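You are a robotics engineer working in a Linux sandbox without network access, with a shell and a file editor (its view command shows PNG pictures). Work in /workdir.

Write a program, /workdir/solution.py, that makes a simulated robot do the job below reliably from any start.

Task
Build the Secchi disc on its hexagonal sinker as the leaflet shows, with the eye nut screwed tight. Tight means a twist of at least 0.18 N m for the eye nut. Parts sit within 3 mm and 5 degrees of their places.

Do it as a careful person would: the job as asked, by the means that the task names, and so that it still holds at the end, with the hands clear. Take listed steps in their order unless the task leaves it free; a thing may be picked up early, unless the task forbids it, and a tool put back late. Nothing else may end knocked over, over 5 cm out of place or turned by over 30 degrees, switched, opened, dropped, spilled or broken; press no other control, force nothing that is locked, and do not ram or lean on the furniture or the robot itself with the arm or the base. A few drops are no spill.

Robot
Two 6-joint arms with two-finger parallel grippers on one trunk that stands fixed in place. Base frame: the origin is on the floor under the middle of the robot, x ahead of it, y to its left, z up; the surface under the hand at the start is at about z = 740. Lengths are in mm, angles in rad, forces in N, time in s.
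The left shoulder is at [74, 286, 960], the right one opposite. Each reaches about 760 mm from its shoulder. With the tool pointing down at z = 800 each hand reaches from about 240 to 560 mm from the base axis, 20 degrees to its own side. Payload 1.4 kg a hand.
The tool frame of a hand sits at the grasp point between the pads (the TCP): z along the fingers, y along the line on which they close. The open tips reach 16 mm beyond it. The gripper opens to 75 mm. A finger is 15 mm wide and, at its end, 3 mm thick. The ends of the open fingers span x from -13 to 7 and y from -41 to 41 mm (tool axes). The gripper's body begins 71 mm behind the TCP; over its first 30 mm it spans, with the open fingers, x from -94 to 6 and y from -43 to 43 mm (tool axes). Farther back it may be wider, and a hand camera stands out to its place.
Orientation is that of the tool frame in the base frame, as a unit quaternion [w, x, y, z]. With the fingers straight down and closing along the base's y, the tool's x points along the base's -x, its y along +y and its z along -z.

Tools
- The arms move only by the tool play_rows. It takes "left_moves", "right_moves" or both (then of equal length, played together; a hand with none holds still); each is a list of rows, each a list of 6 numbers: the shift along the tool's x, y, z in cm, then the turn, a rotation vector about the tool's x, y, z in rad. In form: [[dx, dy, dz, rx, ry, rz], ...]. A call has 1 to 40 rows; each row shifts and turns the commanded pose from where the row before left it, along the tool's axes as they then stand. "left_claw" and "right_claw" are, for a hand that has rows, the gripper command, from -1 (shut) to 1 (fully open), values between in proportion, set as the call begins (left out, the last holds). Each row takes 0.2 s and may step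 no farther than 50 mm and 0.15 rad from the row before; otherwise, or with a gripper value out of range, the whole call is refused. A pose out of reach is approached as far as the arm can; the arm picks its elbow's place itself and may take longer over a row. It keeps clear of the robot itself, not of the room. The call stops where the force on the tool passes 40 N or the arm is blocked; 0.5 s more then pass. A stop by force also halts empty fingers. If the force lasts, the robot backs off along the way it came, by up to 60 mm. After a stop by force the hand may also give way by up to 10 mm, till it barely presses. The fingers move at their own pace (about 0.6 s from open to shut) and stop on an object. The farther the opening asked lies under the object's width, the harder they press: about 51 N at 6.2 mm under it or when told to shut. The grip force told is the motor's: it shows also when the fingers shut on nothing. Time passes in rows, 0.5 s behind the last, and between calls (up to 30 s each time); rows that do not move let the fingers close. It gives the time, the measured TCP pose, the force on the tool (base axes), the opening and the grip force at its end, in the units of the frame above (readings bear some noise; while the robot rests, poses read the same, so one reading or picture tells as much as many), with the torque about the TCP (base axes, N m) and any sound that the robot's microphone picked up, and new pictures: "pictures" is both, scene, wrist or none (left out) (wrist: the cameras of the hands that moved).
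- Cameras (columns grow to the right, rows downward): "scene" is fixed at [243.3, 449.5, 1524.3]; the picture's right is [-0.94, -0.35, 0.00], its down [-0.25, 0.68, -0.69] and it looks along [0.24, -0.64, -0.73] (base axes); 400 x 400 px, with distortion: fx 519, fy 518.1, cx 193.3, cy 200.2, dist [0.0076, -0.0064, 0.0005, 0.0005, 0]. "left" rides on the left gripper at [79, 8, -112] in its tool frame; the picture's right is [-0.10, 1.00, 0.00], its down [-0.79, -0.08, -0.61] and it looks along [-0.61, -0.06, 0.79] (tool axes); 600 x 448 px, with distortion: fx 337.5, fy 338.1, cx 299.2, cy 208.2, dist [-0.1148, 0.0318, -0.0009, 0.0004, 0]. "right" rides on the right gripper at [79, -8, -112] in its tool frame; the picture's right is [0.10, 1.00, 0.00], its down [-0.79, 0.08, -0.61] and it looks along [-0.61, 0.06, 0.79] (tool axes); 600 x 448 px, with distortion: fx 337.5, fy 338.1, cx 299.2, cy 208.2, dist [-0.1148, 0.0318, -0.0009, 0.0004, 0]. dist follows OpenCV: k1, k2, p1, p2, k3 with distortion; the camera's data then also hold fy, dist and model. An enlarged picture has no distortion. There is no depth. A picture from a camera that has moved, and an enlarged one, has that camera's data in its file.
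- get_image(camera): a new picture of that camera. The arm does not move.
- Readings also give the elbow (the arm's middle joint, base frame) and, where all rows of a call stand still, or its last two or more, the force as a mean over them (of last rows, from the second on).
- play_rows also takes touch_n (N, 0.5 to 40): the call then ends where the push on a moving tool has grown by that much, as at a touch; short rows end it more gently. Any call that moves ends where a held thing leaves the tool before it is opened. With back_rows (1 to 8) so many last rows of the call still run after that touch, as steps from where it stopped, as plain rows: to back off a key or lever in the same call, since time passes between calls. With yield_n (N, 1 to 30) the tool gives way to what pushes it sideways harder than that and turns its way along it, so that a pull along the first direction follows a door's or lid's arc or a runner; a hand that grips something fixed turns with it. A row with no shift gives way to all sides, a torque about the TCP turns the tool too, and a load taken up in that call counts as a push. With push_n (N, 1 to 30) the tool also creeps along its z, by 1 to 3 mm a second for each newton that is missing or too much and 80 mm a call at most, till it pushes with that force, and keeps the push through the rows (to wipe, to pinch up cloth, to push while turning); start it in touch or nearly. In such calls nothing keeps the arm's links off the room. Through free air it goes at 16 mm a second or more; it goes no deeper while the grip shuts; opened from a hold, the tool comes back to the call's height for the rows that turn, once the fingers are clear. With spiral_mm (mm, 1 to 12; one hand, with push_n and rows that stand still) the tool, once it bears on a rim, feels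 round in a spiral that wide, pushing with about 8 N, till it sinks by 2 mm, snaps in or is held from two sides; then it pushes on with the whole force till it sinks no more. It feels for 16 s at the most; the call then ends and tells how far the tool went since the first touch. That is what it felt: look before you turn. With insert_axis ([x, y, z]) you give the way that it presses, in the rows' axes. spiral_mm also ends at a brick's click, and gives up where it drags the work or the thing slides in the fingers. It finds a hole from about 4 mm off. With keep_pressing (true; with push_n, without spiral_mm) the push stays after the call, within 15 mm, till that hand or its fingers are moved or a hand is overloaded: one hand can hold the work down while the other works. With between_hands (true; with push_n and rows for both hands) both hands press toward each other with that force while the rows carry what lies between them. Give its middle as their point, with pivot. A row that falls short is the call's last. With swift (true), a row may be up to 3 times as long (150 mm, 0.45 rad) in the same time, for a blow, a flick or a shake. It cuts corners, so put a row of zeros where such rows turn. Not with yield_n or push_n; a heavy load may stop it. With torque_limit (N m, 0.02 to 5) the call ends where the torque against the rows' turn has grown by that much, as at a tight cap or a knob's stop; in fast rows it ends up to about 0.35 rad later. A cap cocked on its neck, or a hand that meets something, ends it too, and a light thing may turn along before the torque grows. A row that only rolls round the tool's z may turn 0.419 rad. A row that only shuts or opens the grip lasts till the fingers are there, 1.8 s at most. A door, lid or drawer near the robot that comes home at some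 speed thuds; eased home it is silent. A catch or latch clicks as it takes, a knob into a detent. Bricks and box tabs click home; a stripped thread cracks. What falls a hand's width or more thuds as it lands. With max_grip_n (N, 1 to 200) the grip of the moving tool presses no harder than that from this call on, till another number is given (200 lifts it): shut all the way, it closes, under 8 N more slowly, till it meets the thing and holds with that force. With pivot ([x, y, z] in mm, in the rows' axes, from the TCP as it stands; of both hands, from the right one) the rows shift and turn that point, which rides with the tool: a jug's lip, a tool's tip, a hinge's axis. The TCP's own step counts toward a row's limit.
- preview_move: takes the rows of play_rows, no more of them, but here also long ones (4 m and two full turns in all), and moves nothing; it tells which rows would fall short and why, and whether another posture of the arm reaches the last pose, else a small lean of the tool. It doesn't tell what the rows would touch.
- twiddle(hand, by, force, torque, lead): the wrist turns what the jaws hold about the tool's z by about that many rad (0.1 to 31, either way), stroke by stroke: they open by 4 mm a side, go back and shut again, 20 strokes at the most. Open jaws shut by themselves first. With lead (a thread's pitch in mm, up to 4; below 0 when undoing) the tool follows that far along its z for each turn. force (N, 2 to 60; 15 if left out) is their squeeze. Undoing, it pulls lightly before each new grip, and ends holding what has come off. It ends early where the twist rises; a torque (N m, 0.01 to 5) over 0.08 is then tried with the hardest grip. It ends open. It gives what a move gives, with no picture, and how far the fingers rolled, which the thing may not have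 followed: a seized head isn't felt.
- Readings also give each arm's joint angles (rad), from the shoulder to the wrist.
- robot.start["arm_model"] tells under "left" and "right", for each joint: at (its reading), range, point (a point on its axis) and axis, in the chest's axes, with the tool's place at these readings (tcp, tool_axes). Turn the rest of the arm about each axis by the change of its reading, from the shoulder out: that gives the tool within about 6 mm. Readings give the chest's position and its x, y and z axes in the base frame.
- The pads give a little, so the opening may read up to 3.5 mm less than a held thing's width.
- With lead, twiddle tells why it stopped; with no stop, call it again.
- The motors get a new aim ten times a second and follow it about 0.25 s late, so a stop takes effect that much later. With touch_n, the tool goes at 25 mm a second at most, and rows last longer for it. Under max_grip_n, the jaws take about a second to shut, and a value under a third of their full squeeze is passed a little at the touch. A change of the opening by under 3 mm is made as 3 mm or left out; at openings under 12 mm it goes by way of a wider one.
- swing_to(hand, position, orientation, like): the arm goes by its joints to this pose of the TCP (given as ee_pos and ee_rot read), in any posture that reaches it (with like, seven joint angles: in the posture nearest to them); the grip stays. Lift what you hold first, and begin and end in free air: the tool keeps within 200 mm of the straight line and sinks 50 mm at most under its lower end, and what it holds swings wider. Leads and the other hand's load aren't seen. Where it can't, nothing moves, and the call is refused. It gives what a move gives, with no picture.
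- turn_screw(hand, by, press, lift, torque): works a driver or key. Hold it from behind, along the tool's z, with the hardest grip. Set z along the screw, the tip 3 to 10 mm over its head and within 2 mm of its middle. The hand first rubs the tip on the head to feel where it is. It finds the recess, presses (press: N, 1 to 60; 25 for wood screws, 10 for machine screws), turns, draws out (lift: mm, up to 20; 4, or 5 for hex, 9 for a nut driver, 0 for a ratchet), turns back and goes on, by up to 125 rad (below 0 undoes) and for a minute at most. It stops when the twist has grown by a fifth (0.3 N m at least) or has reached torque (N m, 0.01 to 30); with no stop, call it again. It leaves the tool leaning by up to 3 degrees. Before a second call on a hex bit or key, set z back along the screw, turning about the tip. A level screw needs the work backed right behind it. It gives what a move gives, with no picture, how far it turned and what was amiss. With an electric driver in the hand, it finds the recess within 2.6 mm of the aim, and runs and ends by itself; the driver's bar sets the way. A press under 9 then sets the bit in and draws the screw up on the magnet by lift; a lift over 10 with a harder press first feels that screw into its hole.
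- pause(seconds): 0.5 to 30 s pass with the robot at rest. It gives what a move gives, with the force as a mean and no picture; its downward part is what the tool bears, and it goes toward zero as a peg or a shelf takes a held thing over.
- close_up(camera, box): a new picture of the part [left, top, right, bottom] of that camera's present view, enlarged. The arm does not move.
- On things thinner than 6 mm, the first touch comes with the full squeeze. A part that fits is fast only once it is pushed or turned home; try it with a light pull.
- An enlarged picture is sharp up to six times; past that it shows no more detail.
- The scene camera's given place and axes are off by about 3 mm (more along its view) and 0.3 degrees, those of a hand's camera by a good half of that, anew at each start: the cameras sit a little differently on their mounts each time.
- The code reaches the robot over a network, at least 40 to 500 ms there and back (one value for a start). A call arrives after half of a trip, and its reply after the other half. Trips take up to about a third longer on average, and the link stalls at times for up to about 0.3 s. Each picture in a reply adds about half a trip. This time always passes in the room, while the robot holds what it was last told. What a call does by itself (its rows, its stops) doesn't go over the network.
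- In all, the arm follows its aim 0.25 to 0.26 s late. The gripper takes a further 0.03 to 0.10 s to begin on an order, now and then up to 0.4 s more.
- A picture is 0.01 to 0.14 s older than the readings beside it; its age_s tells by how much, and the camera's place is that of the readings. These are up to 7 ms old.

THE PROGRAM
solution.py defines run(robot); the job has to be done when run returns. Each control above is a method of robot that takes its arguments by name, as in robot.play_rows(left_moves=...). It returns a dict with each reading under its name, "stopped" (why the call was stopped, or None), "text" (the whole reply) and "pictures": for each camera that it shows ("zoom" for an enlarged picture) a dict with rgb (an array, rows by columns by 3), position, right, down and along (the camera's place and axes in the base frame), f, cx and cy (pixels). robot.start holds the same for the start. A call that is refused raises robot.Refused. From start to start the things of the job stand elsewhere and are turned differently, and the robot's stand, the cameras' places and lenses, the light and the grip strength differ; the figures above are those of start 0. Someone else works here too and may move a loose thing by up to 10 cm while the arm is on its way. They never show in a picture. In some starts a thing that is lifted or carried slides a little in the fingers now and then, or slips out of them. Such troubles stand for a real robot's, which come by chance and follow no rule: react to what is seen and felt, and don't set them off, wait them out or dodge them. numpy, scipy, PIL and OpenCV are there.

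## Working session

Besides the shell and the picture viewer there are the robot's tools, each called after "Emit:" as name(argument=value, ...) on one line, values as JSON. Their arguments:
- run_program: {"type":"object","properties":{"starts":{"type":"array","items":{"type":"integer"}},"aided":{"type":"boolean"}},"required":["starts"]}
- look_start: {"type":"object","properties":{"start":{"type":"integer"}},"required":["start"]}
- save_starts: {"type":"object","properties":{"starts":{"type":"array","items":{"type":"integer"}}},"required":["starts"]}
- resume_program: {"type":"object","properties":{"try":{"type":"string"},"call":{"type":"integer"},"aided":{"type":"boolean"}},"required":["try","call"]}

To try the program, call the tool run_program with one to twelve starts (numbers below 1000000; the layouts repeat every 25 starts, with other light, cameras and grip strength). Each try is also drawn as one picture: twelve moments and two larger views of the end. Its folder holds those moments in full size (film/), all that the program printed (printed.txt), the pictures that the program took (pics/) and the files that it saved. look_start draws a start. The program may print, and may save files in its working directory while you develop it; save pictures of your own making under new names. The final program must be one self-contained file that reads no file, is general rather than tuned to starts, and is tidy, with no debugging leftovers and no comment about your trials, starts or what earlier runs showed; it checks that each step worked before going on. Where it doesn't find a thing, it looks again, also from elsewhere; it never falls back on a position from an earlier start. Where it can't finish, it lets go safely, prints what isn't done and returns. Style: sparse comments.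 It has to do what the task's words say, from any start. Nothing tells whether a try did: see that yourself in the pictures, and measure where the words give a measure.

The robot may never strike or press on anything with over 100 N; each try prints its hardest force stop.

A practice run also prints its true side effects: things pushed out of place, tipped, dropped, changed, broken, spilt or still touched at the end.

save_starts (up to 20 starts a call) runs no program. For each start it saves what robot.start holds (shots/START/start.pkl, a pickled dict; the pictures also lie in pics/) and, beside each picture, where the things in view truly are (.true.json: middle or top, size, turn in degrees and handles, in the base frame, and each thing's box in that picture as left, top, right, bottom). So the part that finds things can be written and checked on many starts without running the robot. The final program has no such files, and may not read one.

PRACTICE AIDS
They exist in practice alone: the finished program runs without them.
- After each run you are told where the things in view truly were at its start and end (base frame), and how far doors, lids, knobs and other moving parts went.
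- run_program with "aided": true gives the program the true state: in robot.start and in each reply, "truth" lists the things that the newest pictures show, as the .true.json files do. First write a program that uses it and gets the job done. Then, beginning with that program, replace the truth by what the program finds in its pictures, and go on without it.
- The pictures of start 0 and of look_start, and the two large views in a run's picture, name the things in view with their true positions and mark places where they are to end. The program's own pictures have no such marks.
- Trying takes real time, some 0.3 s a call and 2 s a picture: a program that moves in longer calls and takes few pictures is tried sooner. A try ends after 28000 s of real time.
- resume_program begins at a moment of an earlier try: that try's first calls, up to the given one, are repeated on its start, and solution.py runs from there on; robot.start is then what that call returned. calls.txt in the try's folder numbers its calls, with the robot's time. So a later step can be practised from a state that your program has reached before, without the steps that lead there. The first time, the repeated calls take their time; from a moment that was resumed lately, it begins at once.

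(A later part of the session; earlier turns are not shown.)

```bash
cd /workdir; cat dev/job.py dev/dbg.py; cat off.py dv.py mont.py
```

```text
class Trouble(Exception):
    pass


class Job:
    def __init__(self, robot):
        self.robot, self.bench = robot, Bench()
        self.plan = Planner(self.bench)
        self.arms = [Arm(robot, 'right'), Arm(robot, 'left')]
        self.arm, self.tight = None, False

    # Moving

    def park(self):
        arm, self.arm = self.arm, None
        if arm is not None:
            self.travel(arm, *true_pose(arm.side, arm.home, 0, arm.error))
            self.arm = None

    def travel(self, arm, p, R):
        if arm is not self.arm:
            self.park()
        self.arm = arm
        free, stops = self.plan.route(arm, p, R)
        log('travel', arm.name, p, round(free, 1), len(stops))  # dbg
        if free < -2:
            raise Trouble('no clear way for the %s hand' % arm.name)
        for q in stops:
            if arm.swing([q], rest=1):
                raise Trouble('the %s hand was stopped on its way' % arm.name)

    def rise(self, height):
        self.arm.go(self.arm.p + height * UP, step=10, rest=1)

    def let_go(self):
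        arm, part = self.arm, self.bench.held
        if part is not None:
            part.put(part.R, part.t)
        arm.grip(min(75, arm.gap + 12))

    # Looking

    def scan(self):
        """Corrects the arm by a picture, notes which parts have gone from their places and looks for missing ones."""
        arm, bench = self.arm, self.bench
        pic = arm.look()
        bench.calibrate(arm, pic)
        view = bench.view(arm, pic)
        for part in bench.loose():
            if part.t is not None and bench.gone(bench.cover(bench.view(arm, pic), part, part.t), part):
                log('gone', part.name)  # dbg
                part.lose()
        for part in bench.loose():
            for uv in bench.spots(view, part) if part.t is None else ():
                X = bench.surface(view, uv, 8)
                fit = bench.identify(self.zoom(part, X + 8 * UP, 22), part, X)
                log('spot', part.name, X, fit and (round(fit.support, 2), fit.t, fit.R[:, 2]))  # dbg
                if fit is not None and fit.support > SURE:
                    part.put(fit.R, fit.t)
                    break

    def zoom(self, part, X, margin=10):
        view = self.arm.adopt(self.arm.zoom(X, part.size + margin))
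        if self.bench.held not in (None, part):
            view.hide(self.bench.held.outline(), 4)
        return self.bench.cover(view, part, X)

    def visit(self, X, swerve=0.0, distance=330.0, arms=None):
        """Looks at X with the hand that gets there best."""
        for arm in arms or sorted(self.arms, key=lambda arm: abs(arm.bearing(X)) - 0.3 * (arm is self.arm)):
            pose = self.plan.vantage(arm, np.array(X, float), swerve * arm.side, distance)
            if pose is not None:
                self.travel(arm, *pose)
                return self.scan()

    def find_board(self):
        for arm in sorted(self.arms, key=lambda arm: abs(arm.read[0][1])):
            arm.find_mount(self.robot.start['pictures'][arm.name])
            arm.swing([arm.home], gap=75)
        for arm, partner in (self.arms[::-1], self.arms):
            for x, y, yaw in ((340, 190, 0.2), (300, 60, 0.0), (340, 330, -0.1), (260, 200, 0.4)):
                arm.swing([inverse(arm.side, np.array([x, arm.side * y, 980.0]), tool_rot(-arm.side * yaw))[0]], rest=1)
                pic = arm.look()
                if self.bench.guess_board(arm, pic) and self.bench.calibrate(arm, pic) and self.bench.calibrate(arm, pic):
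                    break
            else:
                arm.swing([arm.home])
                raise Trouble('the board was not found')
            self.arm = arm
            self.scan()
            self.visit([0, 100 * (arm.side > 0), 0], 0.3, 270, [arm])
            self.park() if arm.side > 0 else None

    def find(self, *parts):
        """Looks from one place after another until these parts are found."""
        places = [(0, -200), (-20, -40), (-130, -120), (0, 110), (-20, -340), (-150, 100), (-170, -300), (-40, 330)]
        for swerve, (x, y) in product((0.0, 0.5, -0.5), places):
            missing = [part.name for part in parts if part.t is None]
            if not missing:
                return
            self.visit([x, y, 0], swerve)
        raise Trouble('not found: ' + ', '.join(missing))

    def measure(self, part):
        """Refits a lying part in an enlarged picture; if it isn't there, it counts as lost."""
        view = self.zoom(part, part.t)
        fit = Fit([view], part.edges, part.R, part.t, [0.06, 0.06, 0.1, 2.5, 2.5, 1.2], (4, 3, 2, 1.2, 0.7, 0.5))
        if fit.support < SURE:
            fit = self.bench.identify(view, part, self.bench.surface(view, view.project(part.t), 6))
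        log('measure', part.name, fit and (round(fit.support, 2), fit.t, fit.t - part.t, fit.R[:, 2]), truly(self, part))  # dbg
        if fit is None or fit.support < SURE:
            part.lose()
            return False
        part.put(fit.R, fit.t)
        return True

    def measure_held(self):
        """Refits the held part in an enlarged picture."""
        arm, part = self.arm, self.bench.held
        if arm.gap < 5:
            part.lose()
            raise Trouble('the %s slipped out' % part.name)
        view, T = self.zoom(part, part.t), np.kron(np.eye(2), arm.R)
        give = 0.1 if part is self.bench.nut else 0.02
        cov = T @ np.diag(np.square([give, 0.08, give, 1.5, 0.6, 1.5])) @ T.T
        fit = Fit([view], part.edges, part.R, part.t, cov, (3, 2, 1.2, 0.7, 0.5))
        if fit.support < GOOD:
            swings = np.arange(-3.1, 3.1, 0.15) if part is self.bench.nut else np.arange(-0.75, 0.8, 0.125)
            for _, R, t, uv in search(view, part.edges, [(rot(a * arm.R[:, 1]) @ part.R, part.t) for a in swings], 9)[:4]:
                t = view.t + view.rays(uv) * ((t - view.t) @ view.R[:, 2])
                other = Fit([view], part.edges, R, t, 3 * cov, (3, 2, 1.2, 0.7, 0.5))
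                fit = other if other.support > fit.support + 0.02 else fit
        log('held', part.name, round(fit.support, 2), (fit.t - arm.p) @ arm.R, fit.R[:, 2] @ arm.R, arm.gap, fit.t, truly(self, part))  # dbg
        if fit.support < 0.45:
            raise Trouble('the %s is not in the fingers as it should be' % part.name)
        part.put(fit.R, fit.t, arm)

    # Handling

    def pick(self, part, onward, plain=False):
        """Takes a part with a grasp that suits `onward`; tells whether there is one."""
        measured = False
        for _ in range(6):
            self.find(part)
            g = self.plan.grasp(self.arms, part, onward, plain)
            if g is None:
                return False
            arm = g.arm
            log('grasp', part.name, arm.name, round(g.merit, 1), g.p, round(heading(g.R) - arm.bearing(g.p), 2), round(lean_of(g.R[2]), 2), g.gap)  # dbg
            if measured and np.linalg.norm(g.p + HOVER * UP - arm.p) < 15 and np.linalg.norm(rotvec(g.R @ arm.R.T)) < 0.2:
                break
            self.travel(arm, g.p + HOVER * UP, g.R)
            arm.grip(75)
            self.scan()
            measured = part.t is not None and self.measure(part)
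        else:
            raise Trouble('the %s keeps moving' % part.name)
        planned = part.t
        for height in (14, 0):
            p = g.p + (part.t - planned) * [1, 1, 0] + height * UP
            stopped = arm.go(p, g.R, step=8, gap=g.gap) if height else arm.lower(p, g.R)
            arm.settle(p, g.R, 0.8, 2.0 if height else 0.8, point=FINGER_CORNER)
            if height:
                self.bench.calibrate(arm, arm.look())
            if stopped or not self.measure(part) or np.linalg.norm(part.t - planned) > 6:
                raise Trouble('the %s is not where it was' % part.name)
        p = g.p + (part.t - planned) * [1, 1, 0.5]
        arm.settle(p, g.R, 1.2, 0.9, point=FINGER_CORNER)
        log('close', arm.p - p, arm.force)  # dbg
        arm.grip(0, 1 if plain else part.force)
        log('gap', arm.gap, arm.reply[arm.name + '_gripper_force'], arm.p - p)  # dbg
        if not -5 < arm.gap - g.width < 3:
            arm.grip(g.gap)
            raise Trouble('the fingers missed the %s' % part.name)
        part.put(part.R, part.t, arm)
        arm.go(p + HOVER * UP, g.R, step=5, rest=1)
        self.measure_held()
        return True

    def set_aside(self):
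        arm, part = self.arm, self.bench.held
        pose = self.plan.spot(arm, part)
        if pose is None:
            raise Trouble('no free place for the %s' % part.name)
        self.travel(arm, pose[0] + 30 * UP, pose[1])
        self.scan()
        arm.lower(*pose)
        arm.settle(*pose, 3, 0.8, 5)
        self.let_go()
        self.rise(HOVER)
        self.scan()
        if part.t is not None:
            self.measure(part)

    def move_aside(self, part):
        if not self.pick(part, lambda *_: 0.0):
            raise Trouble('no way to take the %s' % part.name)
        self.set_aside()

    def hang_nut(self):
        """Rocks the lightly pinched nut, whose boss sinks by its weight, until it can be held upright."""
        arm, nut = self.arm, self.bench.nut
        for _ in range(5):
            upright, lean = lean_of(nut.pose[0][:, 2]), lean_of(arm.R[2])
            log('hang', np.degrees([upright, lean]))  # dbg
            if 0.42 < upright < 0.92:
                arm.grip(0, nut.force)
                return self.measure_held()
            lag = max(abs(wrap(upright - lean)), 0.8)
            pose = self.plan.in_air(arm, nut, np.clip(0.66 - lag if upright > 0.66 else 0.66 + lag, -0.5, 1.7))
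            if pose is None:
                break
            self.travel(arm, *pose)
            self.measure_held()
        raise Trouble('the eye nut does not swing upright')

    def pose_for(self, X, R):
        """The tool's pose, near the axes R, that holds the part upright with the mouth of its hole at X."""
        part = self.bench.held
        Rh, th = part.pose
        R = tipped(R, Rh[:, 2])
        if part is self.bench.disc:
            R = rz(-wrap(2 * np.arctan2(*(R @ Rh)[1::-1, 0])) / 2) @ R
        return X - R @ (th - part.foot * Rh[:, 2]), R

    def press_down(self, xy, z, R, step):
        """Lowers the held part's mouth to z, step by step over xy; stops where it sinks no more."""
        arm, part = self.arm, self.bench.held
        idle = 0.0
        while part.sole()[2] > z + 0.7 and idle < 15:
            before = part.sole()[2]
            down = np.clip(before - z, 1.5, step)
            stopped = arm.nudge(*self.pose_for(np.r_[xy, before - down], R), gain=(0.6, 0.6, 1), step=4)
            idle = max(0.0, idle + down - (before - part.sole()[2]))
            log('down', part.sole(), arm.aim[0] - arm.read[0], arm.force, round(idle, 1), arm.gap)  # dbg
            if stopped or arm.gap < 5:
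                break

    def thread(self):
        """Puts the held part over the stud and lowers it as far as it goes."""
        arm, part, bench = self.arm, self.bench.held, self.bench
        _, R = self.plan.at_stud(arm, part, arm.R, part.pose, arm.gap + 12)
        if R is None:
            raise Trouble('the %s cannot be brought to the stud as it is held' % part.name)
        self.travel(arm, *self.pose_for((STUD_H + 18) * UP, R))
        bench.calibrate(arm, arm.look())
        self.measure_held()
        for offset in ((0, 0), (1.6, 0), (-1.6, 0), (0, 1.5), (0, -1.5), (3.2, 0), (-3.2, 0), (1.8, 2), (-1.8, -2), (1.8, -2), (-1.8, 2)):
            xy = rz(heading(R))[:2, :2] @ offset
            for _ in range(3):
                arm.settle(*self.pose_for(np.r_[xy, STUD_H + 4], R), 0.5, 1.5, point=(part.sole() - arm.p) @ arm.R)
                bench.calibrate(arm, arm.look())
                self.measure_held()
                if np.linalg.norm(part.sole()[:2] - xy) < 0.7 and part.R[2, 2] > np.cos(0.03):
                    break
            self.press_down(xy, STUD_H - 4.5, R, 2.5)
            self.measure_held()
            log('try', offset, part.sole())  # dbg
            if part.sole()[2] < STUD_H - 3:
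                break
            arm.go(*self.pose_for(np.r_[xy, STUD_H + 6], R), step=4)
        else:
            raise Trouble('the %s does not find the stud' % part.name)
        if part is not bench.nut:
            self.press_down(xy, bench.top() + 1, R, 7)
        self.let_go()
        bench.stack.append(part)
        self.rise(max(25, STUD_H + 30 - arm.p[2]) if part is not bench.nut else 45)

    def check_stack(self):
        """Measures the top part on the stud; one that isn't there is taken off the list."""
        bench, part = self.bench, self.bench.stack.pop()
        seat = bench.top() if part is not bench.nut else part.sole()[2]
        bench.stack.append(part)
        part.put(tipped(part.R, UP), (seat + part.foot) * UP)
        bench.calibrate(self.arm, self.arm.look())
        found = self.measure(part)
        if not found or np.linalg.norm(part.sole() - seat * UP) > 3.5 or part.R[2, 2] < np.cos(0.09):
            bench.stack.pop()
            raise Trouble('the %s does not sit on the stud' % part.name)

    def mount(self, part):
        def onward(arm, R, hold, gap):
            if part is self.bench.nut:
                return 0.3 * (self.plan.ease(arm, *wrench_pose((STUD_H + 40) * UP, arm.bearing(np.zeros(3)), 0.66)) - 50)
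            return self.plan.at_stud(arm, part, R, hold, gap)[0]
        if not self.pick(part, onward, plain=part is self.bench.nut):
            self.move_aside(part)
            raise Trouble('the %s had to be moved first' % part.name)
        if part is self.bench.nut:
            self.hang_nut()
        self.thread()
        self.check_stack()

    # Screwing

    def twist(self):
        return self.arm.reply[self.arm.name + '_ft_torque'][2]

    def tighten(self, eye, yaw, last, lean):
        """Turns on in small steps with the hardest grip; gives the heading at which it is tight or runs free."""
        arm = self.arm
        arm.grip(0)
        for _ in range(22):
            if yaw < last - 0.1:
                break
            yaw -= 0.025
            arm.turn_about(eye, -0.025)
            log('tighten', round(yaw, 2), self.twist(), arm.gap, arm.force, arm.reply.get('sound'))  # dbg
            if self.twist() > TIGHT:
                self.tight = True
                arm.go(*arm.slack())
                break
        return yaw

    def screw(self):
        bench, nut = self.bench, self.bench.nut
        sweeps = {arm: self.plan.sweep(arm, nut.t) for arm in self.arms}
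        arm = max(self.arms, key=lambda arm: sweeps[arm][0] + 0.25 * (arm is self.arm))
        _, lean, first, last = sweeps[arm]
        log('sweep', arm.name, sweeps[arm])  # dbg
        self.travel(arm, *wrench_pose(nut.t + HOVER * UP, (first + last) / 2, lean))
        arm.grip(54)
        bench.calibrate(arm, arm.look())
        arm.go(*wrench_pose(nut.t, (first + last) / 2, lean), step=10)
        yaw, eye = (first + last) / 2, np.array([0, 0, nut.t[2]])
        for stroke in range(30):
            arm.send([arm.reading_for(*wrench_pose(eye, a, lean)) for a in np.linspace(yaw, first, 20)[1:]], turn=0.13)
            yaw = first
            if stroke % 4 == 0:
                bench.calibrate(arm, arm.look())
            arm.settle(*wrench_pose(eye, yaw, lean), 1.0, 1.5, point=FINGER_CORNER)
            arm.grip(0, 12)
            log('stroke', stroke, arm.gap, truly(self, nut))  # dbg
            while yaw > last + 0.01 and not self.tight:
                if arm.gap > 10 or self.twist() > 0.25:
                    yaw = self.tighten(eye, yaw, last, lean)
                    if self.tight:
                        break
                    arm.grip(0, 12)
                    if yaw < last:
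                        break
                step = min(0.4, yaw - last)
                arm.send([arm.reading_for(*wrench_pose(eye, a, lean)) for a in np.linspace(yaw, yaw - step, 6)[1:]])
                yaw -= step
                log('turn', round(yaw, 2), self.twist(), arm.gap, arm.force, arm.p - wrench_pose(eye, yaw, lean)[0], arm.reply['stopped'])  # dbg
            arm.grip(54)
            eye[2] = max(eye[2] - 0.55, bench.top() + nut.foot)
            if self.tight:
                break
        self.rise(HOVER)

    # The whole job

    def step(self):
        bench = self.bench
        cushions = [c for c in bench.cushions if c not in bench.stack]
        if not bench.stack:
            self.find(*bench.loose())
            return self.mount(min(cushions, key=lambda c: np.linalg.norm(c.t[:2])))
        if bench.disc not in bench.stack:
            self.find(*bench.loose())
            covered = [part for part in bench.loose() if part is not bench.disc and np.linalg.norm(part.t[:2]) < COVERED]
            return self.move_aside(covered[0]) if covered else self.mount(bench.disc)
        for part in cushions + [bench.collar, bench.nut]:
            if part not in bench.stack:
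                return self.mount(part)
        self.screw()

    def recover(self):
        if self.arm is not None:
            self.rise(30)
            if self.bench.held is not None:
                self.set_aside()


def run(robot):
    job = Job(robot)
    job.find_board()
    troubles = 0
    while not job.tight and troubles < 3:
        try:
            job.step()
        except Trouble as trouble:
            troubles += 1
            log('TROUBLE', trouble)  # dbg
            job.recover()
    job.park()


import pickle, time
np.set_printoptions(precision=2, suppress=True, linewidth=200)
LAST = {}
def log(*a):
    print('[%d]' % LAST.get('n', 0), *a, flush=True)
class Spy:
    def __init__(self, robot):
        self.__dict__['r'] = robot
        self.note(robot.start)
    def note(self, r):
        T = r.get('truth')
        if isinstance(T, dict):
            T = T.get('things', sum([v['things'] if isinstance(v, dict) else v for v in T.values()], []))
        if T:
            LAST['T'] = T
            for t in T:
                if 'board' in t['name']: LAST['board'] = t
        if r.get('sound'): log('SOUND', r['sound'])
        if r.get('stopped'): log('STOPPED', r['stopped'])
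    def __getattr__(self, k):
        f = getattr(self.r, k)
        if not callable(f) or k == 'Refused': return f
        def g(**kw):
            r = f(**kw); LAST['n'] = LAST.get('n', 0) + 1; self.note(r); return r
        return g
def truly(job, part):
    if 'board' not in LAST: return ''
    b = LAST['board']; R = rz(np.radians(b['yaw'] + 90)); S = np.r_[b['centre'][:2], 748] - R @ [0, 50, 0]
    T = [t for t in LAST['T'] if (part.name if part.name != 'disc' else 'quartered') in t['name']]
    if not T or part.t is None: return 'true ?'
    t = min(T, key=lambda t: np.linalg.norm((t['centre'] - S) @ R - part.t))
    return 'true %s yaw %s tilt %s' % ((t['centre'] - S) @ R, t['yaw'], t['tilt'])
_run = run
def run(robot):
    _run(Spy(robot))
# offline test of board finding and part spotting on survey logs
import sys,time,types
from dv import *
g=load_mods('kin','cam','fit','shapes','parts','arm','bench');globals().update(g)
V='-v' in sys.argv
g['log']=(lambda *a:print('    ',*a)) if V else (lambda *a:None)
def truths(s):
    T={}
    for f in glob.glob(f'shots/{s%25}/pics/*.true.json'):
        d=json.load(open(f));d=d['things'] if isinstance(d,dict) else d
        for t in d: T[(t['name'],tuple(t['centre']))]=t
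    T=list(T.values());S=np.array([t for t in T if 'quartered' in t['name']][0]['centre'])-[0,210,26]
    return T,S
def fake(st,h,p):
    v0,v=View(st['pictures'][h]),View(p);w,x,y,z=st[h+'_ee_rot'];R0=Rot.from_quat([x,y,z,w]).as_matrix()
    R=v.R@v0.R.T@R0;t=v.t-R@((v0.t-st[h+'_ee_pos'])@R0);x,y,z,w=Rot.from_matrix(R).as_quat()
    q=inverse(1 if h=='left' else -1,t,R)[0]
    return {h+'_ee_pos':t,h+'_ee_rot':[w,x,y,z],h+'_joint angles':np.insert(q,2,0),h+'_finger_gap':75.,h+'_force':[0,0,0]}
def runone(d):
    s=int(d.split('start')[1]);log=pickle.load(open(d+'/log.pkl','rb'));T,S=truths(s)
    rb=types.SimpleNamespace(start=log[0][1]);B=Bench();arms={h:Arm(rb,h) for h in ('left','right')}
    sup=[round(a.find_mount(rb.start['pictures'][h]),2) for h,a in arms.items()]
    out=[];t0=time.time();res=[]
    for tag,r in log:
        if tag not in arms: continue
        a=arms[tag];p=r['pictures'][tag];a.note(fake(rb.start,tag,p))
        if not a.views: B.guess_board(a,p);g0=a.error[-3:]-[S[0],S[1],0]
        ok=B.calibrate(a,p) and B.calibrate(a,p);res.append((ok,np.round(g0,2).tolist()))
        v=B.view(a,p);I=v.rgb.copy()
        for part in B.loose():
            if part.t is not None: continue
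            for uv in B.spots(v,part):
                X=B.surface(v,uv,8);f=B.identify(v,part,X);dots(I,uv,(255,0,255),r=3)
                if f is None: continue
                tt=[t for t in T if part.name in t['name']]
                c=f.t-(6*f.R[:,2] if part is B.nut else 0)
                e=min([(np.linalg.norm(c+S-t['centre']),i) for i,t in enumerate(tt)] or [(99,0)])
                res.append(f"{part.name[:3]}:{f.support:.2f}/{e[0]:.0f}")
                if f.support>.6:
                    part.put(f.R,f.t)
                    dots(I,v.project(moved(part.edges((v.t-f.t)@f.R),f.R,f.t)[:,:3]),(255,255,0),r=.6);break
        dots(I,v.project(B.landmarks(v.t)[:,:3]),(0,255,255),r=.6);out.append(I)
    print(s,sup,res,[p.name for p in B.parts if p.t is None],round(time.time()-t0,1),flush=True)
    return out
if __name__=='__main__':
    ds=sorted(glob.glob('runs/01[56]_start1??'));sel=[int(a) for a in sys.argv[1:] if a.isdigit()]
    if sel: ds=[d for d in ds if int(d.split('start')[1]) in sel]
    ims=sum([runone(d) for d in ds],[])
    if sel: mont(ims,'m.png',3)
import json,pickle,glob,os,sys,numpy as np,cv2
from PIL import Image
np.set_printoptions(precision=2,suppress=True,linewidth=170)
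def load_mods(*names):
    g={}
    exec(''.join(open(f'/workdir/dev/{n}.py').read() for n in names),g)
    return g
def pic(path):
    path=path.replace('.png','')
    d=json.load(open(path+'.json'));d['rgb']=np.array(Image.open(path+'.png').convert('RGB'));return d
def dots(img,uv,col=(255,0,255),k=1,r=1):
    for u,v in np.reshape(uv,(-1,2)):
        if np.isfinite(u) and abs(u)<1e4 and abs(v)<1e4: cv2.circle(img,(int(round(((u+.5)*k-.5)*16)),int(round(((v+.5)*k-.5)*16))),int(r*16),col,-1,cv2.LINE_AA,4)
    return img
def big(img,k): return cv2.resize(img,None,fx=k,fy=k,interpolation=cv2.INTER_CUBIC)
def grid(img,k=2,step=50):
    I=big(img,k)
    for x in range(0,img.shape[1],step):
        cv2.line(I,(x*k,0),(x*k,8),(255,255,0));cv2.putText(I,str(x),(x*k+2,18),0,.4,(255,255,0))
    for y in range(0,img.shape[0],step):
        cv2.line(I,(0,y*k),(8,y*k),(255,255,0));cv2.putText(I,str(y),(10,y*k+4),0,.4,(255,255,0))
    return I
from mont import mont
import sys
from PIL import Image
def mont(files,out,cols=3,w=None):
    ims=[Image.open(f).convert('RGB') if isinstance(f,str) else Image.fromarray(f) for f in files]
    if w: ims=[i.resize((w,int(i.height*w/i.width)),Image.LANCZOS) for i in ims]
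    W=max(i.width for i in ims);H=max(i.height for i in ims)
    rows=(len(ims)+cols-1)//cols
    M=Image.new('RGB',(W*cols,H*rows))
    for k,i in enumerate(ims): M.paste(i,((k%cols)*W,(k//cols)*H))
    M.save(out)
if __name__=='__main__':
    mont(sys.argv[4:],sys.argv[1],int(sys.argv[2]),int(sys.argv[3]) or None)
```

```bash
cd /workdir; ls runs | tail -30; ls runs/017_start124 runs/017_start124/pics | head -100; cut -c1-220 runs/017_start124/printed.txt | head -120; nproc; free -g
```

```text
011_start24
011_start49
012_start24
013_start24
014_start24
015_start100
015_start101
015_start102
015_start103
015_start104
015_start105
015_start106
015_start107
015_start108
015_start109
015_start110
015_start111
016_start112
016_start113
016_start114
016_start115
016_start116
016_start117
016_start118
016_start119
016_start120
016_start121
016_start122
016_start123
017_start124
runs/017_start124:
calls.txt
film
film.png
pics
printed.txt
solution.py

runs/017_start124/pics:
000_left.json
000_left.png
000_right.json
000_right.png
000_scene.json
000_scene.png
006_left.json
006_left.png
007_left.json
007_left.png
008_zoom.json
008_zoom.png
009_zoom.json
009_zoom.png
010_zoom.json
010_zoom.png
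011_zoom.json
011_zoom.png
012_zoom.json
012_zoom.png
015_left.json
015_left.png
019_right.json
019_right.png
020_right.json
020_right.png
022_zoom.json
022_zoom.png
024_right.json
024_right.png
027_right.json
027_right.png
028_zoom.json
028_zoom.png
032_right.json
032_right.png
033_zoom.json
033_zoom.png
036_right.json
036_right.png
038_zoom.json
038_zoom.png
045_zoom.json
045_zoom.png
050_zoom.json
050_zoom.png
053_right.json
053_right.png
055_zoom.json
055_zoom.png
063_right.json
063_right.png
064_zoom.json
064_zoom.png
071_right.json
071_right.png
072_zoom.json
072_zoom.png
082_zoom.json
082_zoom.png
093_right.json
093_right.png
094_zoom.json
094_zoom.png
097_right.json
097_right.png
098_zoom.json
098_zoom.png
109_zoom.json
109_zoom.png
124_right.json
124_right.png
125_zoom.json
125_zoom.png
131_zoom.json
131_zoom.png
144_right.json
144_right.png
145_zoom.json
145_zoom.png
149_right.json
149_right.png
151_right.json
151_right.png
153_right.json
153_right.png
156_right.json
156_right.png
158_right.json
158_right.png
161_right.json
[4] cal left [-0.52 -1.28 -3.62] [0.67 8.92 5.9 ] [39.36 36.69 24.54] 0.79 388
[4] cal left [-0.03 -0.03 -0.01] [-0.05  0.03  0.1 ] [1.81 1.67 1.18] 0.79 388
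[5] cal left [ 0.02 -0.01  0.01] [-0.    0.06  0.01] [0.35 0.33 0.4 ] 0.81 388
[6] spot cushion [-63.99 -68.39   0.  ] (0.52, array([-63.2 , -70.98,   4.78]), array([-0.05,  0.05,  1.  ]))
[7] spot cushion [ -13.46 -235.48   -8.  ] (0.47, array([ -11.39, -238.84,   -3.46]), array([-0.02,  0.04,  1.  ]))
[8] spot cushion [-63.99 -68.39   0.  ] (0.62, array([-63.63, -70.6 ,   5.19]), array([-0.03,  0.05,  1.  ]))
[9] spot collar [ -58.07 -127.68    0.  ] (0.68, array([ -56.27, -128.17,    5.61]), array([-0.03,  0.05,  1.  ]))
[10] spot eye nut [   3.2  -127.68    0.  ] (0.88, array([  13.87, -125.09,    8.33]), array([ 0.7 ,  0.67, -0.25]))
[10] travel left [-41.31 106.15 130.75] 77.8 1
[12] cal left [-0.11 -0.22  0.1 ] [4.78 4.31 0.56] [4.1  3.67 5.59] 0.82 379
[12] travel left [-248.21  447.67  231.93] 94.3 1
[15] cal right [ 0.18  2.08 -0.21] [ 1.62 10.22 -6.19] [39.03 36.66 22.15] 0.87 361
[15] cal right [-0.    0.03 -0.01] [ 0.21 -0.01  0.33] [1.81 1.67 1.1 ] 0.87 361
[16] cal right [-0.01  0.02 -0.02] [-0.04 -0.09  0.04] [0.36 0.34 0.44] 0.86 361
[17] spot cushion [ -23.48 -236.51   -8.  ] (0.58, array([ -14.9 , -237.85,    1.9 ]), array([-0.5 ,  0.13,  0.85]))
[17] travel right [-58.81 -15.58 123.04] 63.6 1
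[19] cal right [ 0.43 -0.66 -0.27] [-0.6  4.2  4. ] [5.09 3.72 5.45] 0.79 422
[19] travel right [ -68.82 -211.78  183.78] 58.9 1
[21] cal right [-0.22 -0.15  0.13] [-1.5  -1.79 -0.71] [1.69 1.84 1.41] 0.8 348
[22] spot cushion [ -12.1  -236.11   -8.  ] (0.84, array([ -15.78, -237.31,    7.53]), array([-0.07, -0.01,  1.  ]))
[22] grasp cushion right 40.2 [-68.04 -72.18  19.27] 0.01 0.5 46.0
[22] travel right [-68.04 -72.18  64.27] 41.4 1
[25] cal right [ 0.   -0.16 -0.14] [1.74 1.53 1.41] [2.39 1.77 2.06] 0.82 383
[26] measure cushion (0.68, array([-64.98, -72.92,   6.47]), array([-1.35, -2.33,  1.28]), array([-0.04, -0.01,  1.  ])) true [-62. -71.   4.] yaw -152.0 tilt 0
[26] grasp cushion right 41.6 [-69.51 -75.44  20.38] 0.02 0.54 46.0
[29] cal right [ 0.14 -0.05 -0.05] [ 0.17 -0.   -0.16] [0.91 1.04 0.65] 0.77 347
[30] measure cushion (0.76, array([-68.7 , -75.1 ,   8.32]), array([-3.73, -2.17,  1.84]), array([-0.01, -0.01,  1.  ])) true [-62. -71.   4.] yaw -152.0 tilt 0
[36] measure cushion (0.83, array([-67.98, -74.25,   7.19]), array([ 0.73,  0.85, -1.13]), array([0., 0., 1.])) true [-62. -71.   4.] yaw -152.0 tilt 0
[37] close [-0.93 -0.37 -0.3 ] [-1.1 -1.2  0.2]
[38] gap 30.7 16.4 [-0.93  0.43 -0.8 ]
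[40] held cushion 0.76 [ 1.01 -0.13 15.52] [-0.57 -0.01 -0.82] 30.7 [-68.31 -73.65  48.11] true [-63. -70.  45.] yaw -149.0 tilt 4
[40] travel right [ -6.93  -4.15 122.29] 16.6 2
[43] cal right [ 0.08 -0.11  0.02] [-0.77  0.38 -0.2 ] [1.28 1.28 0.97] 0.79 308
[44] held cushion 0.91 [-1.15  0.46 18.61] [-0.56 -0.   -0.83] 30.7 [  2.43   2.66 108.92] true [  5.   4. 107.] yaw -147.0 tilt 1
[51] cal right [ 0.12 -0.15 -0.14] [ 0.62 -0.6   0.11] [0.66 0.8  0.44] 0.77 362
[52] held cushion 0.9 [-1.57  0.17 19.55] [-0.55 -0.   -0.83] 30.7 [ 0.18  0.86 93.2 ] true [ 1.  1. 92.] yaw -147.0 tilt 1
[58] cal right [ 0.07 -0.11  0.04] [-0.55  0.5  -0.02] [0.55 0.71 0.35] 0.77 364
[59] held cushion 0.89 [-1.17  0.21 20.09] [-0.56 -0.   -0.83] 30.7 [ 0.33 -0.48 93.25] true [ 2.  0. 92.] yaw -147.0 tilt 1
[60] down [-0.57  0.23 87.89] [ 0.92 -1.76  0.35] [ 0.1 -0.3 -0.6] 1.1 30.7
[61] down [ 1.21  0.63 87.84] [-0.13 -2.68 -2.  ] [2.5 1.8 0. ] 3.6 30.7
[62] down [ 0.85  0.56 87.41] [-0.51 -2.92 -4.01] [0.2 0.8 1.9] 5.7 30.7
[63] down [ 0.97  0.77 87.65] [-1.13 -3.33 -6.65] [3.2 2.9 2.4] 8.4 30.7
[64] down [ 1.    0.43 87.03] [-1.77 -3.33 -8.44] [-2.3 -1.6  1.6] 10.3 30.7
[65] down [ 1.01  0.79 87.06] [ -1.99  -4.39 -10.86] [3.4 1.3 3.6] 12.8 30.7
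[66] down [ 1.32  0.34 86.6 ] [ -3.65  -3.03 -12.75] [-7.6 -4.9  3.9] 14.9 30.7
[67] down [ 1.1   0.76 86.39] [ -3.83  -4.1  -14.89] [-0.9 -1.7  5.2] 17.1 30.7
[68] held cushion 0.92 [-1.86 -0.49 19.62] [-0.56 -0.   -0.83] 30.7 [ 1.7   0.3  91.17] true [ 3.  1. 91.] yaw -147.0 tilt 0
[68] try (0, 0) [ 1.74  0.33 87.17]
[77] cal right [ 0.06 -0.04 -0.  ] [-0.34  0.   -0.44] [0.69 0.89 0.41] 0.78 365
[78] held cushion 0.89 [-1.4   0.96 20.03] [-0.56 -0.   -0.83] 30.7 [ 0.91  2.22 94.  ] true [ 2.  2. 93.] yaw -147.0 tilt 1
[81] cal right [ 0.06 -0.06 -0.04] [ 0.29 -0.26  0.12] [0.47 0.62 0.3 ] 0.75 361
[82] held cushion 0.9 [-1.41  0.62 20.26] [-0.56 -0.   -0.83] 30.7 [ 1.67  1.1  93.98] true [ 3.  1. 93.] yaw -147.0 tilt 1
[83] down [ 0.97  1.01 87.97] [ 1.56 -2.95 -1.16] [-1.  -0.7  0.3] 0.5 30.7
[84] down [ 1.11  0.91 87.3 ] [ 1.3  -2.38 -3.  ] [ 0.6 -0.6  0.8] 2.3 30.7
[85] down [ 1.16  0.93 87.2 ] [ 1.27 -2.25 -5.4 ] [0.3 0.  1.7] 4.7 30.7
[86] down [ 1.41  0.86 87.54] [ 0.93 -1.87 -8.2 ] [4.6 3.4 2.7] 7.6 30.7
[87] down [ 2.1   1.03 87.27] [  0.23  -1.98 -10.37] [0.7 0.7 4.2] 9.8 30.7
[88] down [ 2.29  1.23 87.07] [ -0.63  -1.87 -12.6 ] [-1.6 -0.6  3.6] 12.1 30.7
[89] down [ 2.58  1.56 87.13] [ -1.51  -2.18 -15.03] [-0.9 -0.4  4.8] 14.6 30.7
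[90] down [ 2.52  1.58 86.73] [ -2.05  -2.69 -17.01] [-6.5 -3.1  5.2] 16.7 30.7
[91] held cushion 0.89 [-1.91  0.44 19.94] [-0.56 -0.   -0.83] 30.7 [ 2.79  1.53 91.27] true [ 4.  2. 91.] yaw -147.0 tilt 0
[91] try (1.6, 0) [ 2.81  1.54 87.27]
[104] cal right [ 0.04 -0.05  0.03] [-0.2   0.58 -0.11] [0.66 0.86 0.4 ] 0.76 369
[105] held cushion 0.9 [-1.56  0.49 20.03] [-0.56 -0.   -0.83] 30.7 [-1.54 -1.43 95.55] true [ 0. -1. 94.] yaw -147.0 tilt 1
[106] down [-0.6  -0.28 90.3 ] [ 0.04 -1.23 -1.46] [2.1 1.1 2.8] 1.2 30.7
[107] down [-1.08 -0.77 88.43] [ 0.06 -1.03 -2.08] [ 1.4 -0.2  0.5] 1.9 30.7
[108] down [-1.78 -0.81 86.8 ] [ 0.56 -1.03 -2.96] [-2.7 -2.8  0.8] 2.7 30.7
[109] down [-0.75 -1.06 85.72] [-0.38 -0.52 -4.38] [ 0.7 -0.2  2.6] 4.2 30.7
[110] down [-1.1  -0.38 82.6 ] [-0.1  -1.52 -3.78] [0.7 1.1 2. ] 3.6 30.7
[111] held cushion 0.9 [-1.81  0.4  20.18] [-0.56 -0.   -0.83] 30.7 [-0.81 -0.28 86.62] true [ 0.  0. 86.] yaw -147.0 tilt 0
[111] try (-1.6, 0) [-0.79 -0.3  82.62]
[112] down [-1.22 -0.47 74.72] [ 0.02 -1.54 -2.79] [ 0.7 -0.2  1.2] 0.0 30.7
[113] down [-1.2  -0.34 67.44] [-0.17 -1.79 -2.51] [-0.1  0.5  1. ] 0.0 30.7
[114] down [-1.92  0.44 60.54] [ 0.41 -2.77 -2.63] [-4.3 -3.1  0.7] 0.1 30.7
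[115] down [-0.79 -1.02 54.17] [-0.35 -2.13 -3.25] [-0.4  0.3  1.5] 0.7 30.7
[116] down [-0.49 -1.18 47.51] [-1.12 -1.6  -3.56] [-0.9  0.3  1.1] 1.1 30.7
[117] down [-0.72 -1.02 41.26] [-1.22 -1.92 -4.34] [-1.2 -1.1  1.2] 1.8 30.7
[118] down [-0.8  -0.36 34.  ] [-1.49 -2.46 -4.08] [1.5 0.3 1.2] 1.6 30.7
[119] down [-1.   -0.43 30.93] [-1.55 -2.73 -4.  ] [ 0.1 -1.4  1.8] 1.5 30.7
[122] cal right [ 0.02 -0.07  0.06] [-0.27  0.41  0.11] [0.77 0.93 0.53] 0.76 370
[123] measure cushion (0.2, array([13.21,  9.97,  4.06]), array([ 13.21,   9.97, -29.94]), array([0.15, 0.09, 0.98])) true [ 0.  0. 34.] yaw -147.0 tilt 0
[123] TROUBLE the cushion does not sit on the stud
[124] travel right [ -68.74 -212.28  183.78] 41.3 1
[126] cal right [-0.11 -0.07  0.05] [ 0.48 -0.38  0.16] [0.95 1.11 0.68] 0.8 357
[126] travel right [-80.6  -74.69 183.78] 126.0 1
[128] cal right [ 0.02  0.01 -0.07] [ 0.14 -0.4  -0.17] [0.93 1.07 0.65] 0.84 450
[128] travel right [-166.94 -139.07  192.15] 134.3 1
[130] cal right [-0.09 -0.02 -0.12] [-0.63 -1.44 -0.43] [0.85 1.06 0.66] 0.77 254
[130] travel right [-90.46  29.61 154.94] 85.3 1
[132] cal right [ 0.12  0.01 -0.1 ] [ 0.14  0.54 -0.43] [0.86 1.01 0.6 ] 0.78 403
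[132] travel right [ -89.04 -329.55  183.78] 78.0 1
[134] cal right [-0.18 -0.    0.14] [-0.05  1.54 -1.06] [1.03 1.31 0.78] 0.97 116
[134] travel right [-192.23   44.39  183.78] 140.7 1
[136] cal right [ 0.1   0.25 -0.11] [ 1.48  0.96 -1.25] [1.01 1.16 0.75] 0.71 359
[136] travel right [-211.45 -296.74  192.15] 167.3 1
[138] cal right [-0.1   0.1   0.15] [-0.01  0.15 -1.01] [0.95 1.08 0.78] 0.76 271
[138] travel right [-246.2  -409.84  233.78] 184.1 1
[139] travel left [-81.56 328.86 192.15] 154.9 1
[141] cal left [-0.29  0.2   0.14] [-5.34  1.6   1.53] [3.08 2.08 2.27] 0.38 370
[141] travel left [-248.23  447.85  231.89] 163.8 1
[142] travel right [ -66.25 -177.95  183.78] 148.4 1
[144] cal right [-0.15 -0.11  0.09] [-0.96 -0.26  0.13] [1.03 1.18 0.67] 0.81 280
[144] travel right [-89.81 -41.49 183.78] 114.0 1
[146] cal right [ 0.04 -0.03  0.02] [0.09 0.04 0.07] [0.81 0.95 0.55] 0.84 486
[146] travel right [-171.57 -119.14  192.15] 121.1 1
[148] cal right [ 0.06 -0.1   0.01] [-0.29 -0.27  0.25] [0.81 0.98 0.58] 0.89 238
[148] travel right [-117.88   82.63  154.94] 117.6 1
[150] cal right [ 0.01 -0.01 -0.14] [ 1.05 -1.47 -0.08] [0.9  1.03 0.62] 0.8 462
[150] travel right [ -75.83 -298.07  183.78] 82.1 1
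[152] cal right [-0.02 -0.02  0.02] [0.4  0.17 0.26] [0.91 1.09 0.69] 1.0 52
[152] travel right [-213.67   71.33  183.78] 130.5 1
[154] cal right [-0.02  0.24 -0.01] [ 1.04 -1.97 -1.2 ] [0.88 1.02 0.65] 0.78 362
[154] travel right [-204.87 -277.36  192.15] 175.4 1
[156] cal right [-0.02  0.07  0.06] [-0.17  0.47  0.11] [0.91 1.03 0.71] 0.95 116
[156] travel right [-245.91 -411.05  233.44] 182.3 1
[157] travel left [-75.93 309.07 192.15] 154.6 1
[159] cal left [ 0.29  0.29 -0.18] [-5.59  3.45 -4.69] [3.19 2.33 2.39] 0.75 232
[159] travel left [-242.18  446.38  232.13] 161.7 1
[160] travel right [ -54.3  -243.9   183.78] 157.7 1
[162] cal right [-0.05 -0.09 -0.03] [-0.08  0.67 -0.54] [0.96 1.06 0.64] 0.9 285
2
               total        used        free      shared  buff/cache   available
Mem:               3           0           3           0           0           3
Swap:              0           0           0
```

```bash
cd /workdir; P=runs/017_start124/pics; python3 mont.py m.png 3 0 $P/008_zoom.png $P/011_zoom.png $P/028_zoom.png $P/033_zoom.png $P/038_zoom.png $P/045_zoom.png $P/050_zoom.png $P/064_zoom.png $P/125_zoom.png; cat runs/017_start124/calls.txt | head -70 | cut -c1-150; grep -i -h -A8 cushion shots/24/pics/*scene.true.json | head -60
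```

```text
1 5.2 s play_rows
2 9.4 s play_rows
3 13.5 s play_rows
4 13.7 s get_image
5 16.4 s get_image
6 16.7 s close_up
7 17.0 s close_up
8 17.4 s close_up
9 17.8 s close_up
10 18.1 s close_up
11 21.5 s play_rows
12 21.7 s get_image
13 26.6 s play_rows
14 30.7 s play_rows
15 30.9 s get_image
16 33.6 s get_image
17 33.9 s close_up
18 37.0 s play_rows
19 37.2 s get_image
20 40.0 s play_rows
21 40.2 s get_image
22 40.6 s close_up
23 46.1 s play_rows
24 47.3 s play_rows
25 47.5 s get_image
26 47.8 s close_up
27 50.0 s play_rows
28 50.9 s play_rows
29 51.1 s get_image
30 51.5 s close_up
31 52.7 s play_rows
32 53.6 s play_rows
33 54.5 s play_rows
34 55.5 s play_rows
35 56.4 s play_rows
36 56.6 s close_up
37 57.6 s play_rows
38 59.8 s play_rows
39 62.7 s play_rows
40 62.9 s close_up
41 64.9 s play_rows
42 67.7 s play_rows
43 67.9 s get_image
44 68.2 s close_up
45 69.4 s play_rows
46 70.4 s play_rows
47 71.3 s play_rows
48 72.2 s play_rows
49 73.1 s play_rows
50 74.0 s play_rows
51 74.2 s get_image
52 74.6 s close_up
53 75.6 s play_rows
54 76.5 s play_rows
55 77.4 s play_rows
56 78.3 s play_rows
57 79.3 s play_rows
58 79.5 s get_image
59 79.8 s close_up
60 80.8 s play_rows
61 81.8 s play_rows
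62 82.7 s play_rows
63 83.6 s play_rows
64 84.5 s play_rows
65 85.5 s play_rows
66 86.4 s play_rows
67 87.3 s play_rows
68 87.5 s close_up
69 89.5 s play_rows
70 90.4 s play_rows
{"time_s": 0.0, "things": [{"name": "rubber cushion", "centre": [430.0, -91.0, 752.0], "size": [34.0, 32.0, 8.0], "yaw": -152.0, "tilt": 0, "foot_top_z": [748.0, 756.0], "box": [206, 217, 219, 231]}, {"name": "rubber cushion", "centre": [481.0, -258.0, 744.0], "size": [34.0, 32.0, 8.0], "yaw": 60.0, "tilt": 0, "foot_top_z": [740.0, 748.0], "box": [249, 168, 263, 183]}, {"name": "quartered disc", "centre": [492.0, 190.0, 774.0], "size": [200.0, 200.0, 20.0], "yaw": -90.0, "tilt": 0, "foot_top_z": [764.0, 784.0], "box": [50, 220, 138, 306]}, {"name": "brass collar", "centre": [436.0, -149.0, 752.0], "size": [30.0, 29.0, 9.0], "yaw": -121.0, "tilt": 0, "foot_top_z": [748.0, 757.0], "box": [224, 204, 236, 216]}, {"name": "eye nut", "centre": [502.0, -149.0, 757.0], "size": [38.0, 23.0, 50.0], "yaw": 135.0, "tilt": 104, "foot_top_z": [739.0, 774.0], "box": [206, 181, 227, 194]}, {"name": "hexagonal sinker", "centre": [492.0, -20.0, 791.0], "size": [50.0, 58.0, 87.0], "yaw": -90.0, "tilt": 0, "foot_top_z": [748.0, 835.0], "box": [161, 204, 172, 225]}, {"name": "green work board", "centre": [492.0, 30.0, 757.0], "size": [530.0, 210.0, 34.0], "yaw": -90.0, "tilt": 0, "foot_top_z": [740.0, 774.0], "box": [37, 145, 270, 327]}, {"name": "secchi disc leaflet", "centre": [692.0, -25.0, 883.0], "size": [420.0, 145.0, 287.0], "yaw": -90.0, "tilt": 0, "foot_top_z": [740.0, 1027.0], "box": [10, 34, 219, 218]}]}
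```

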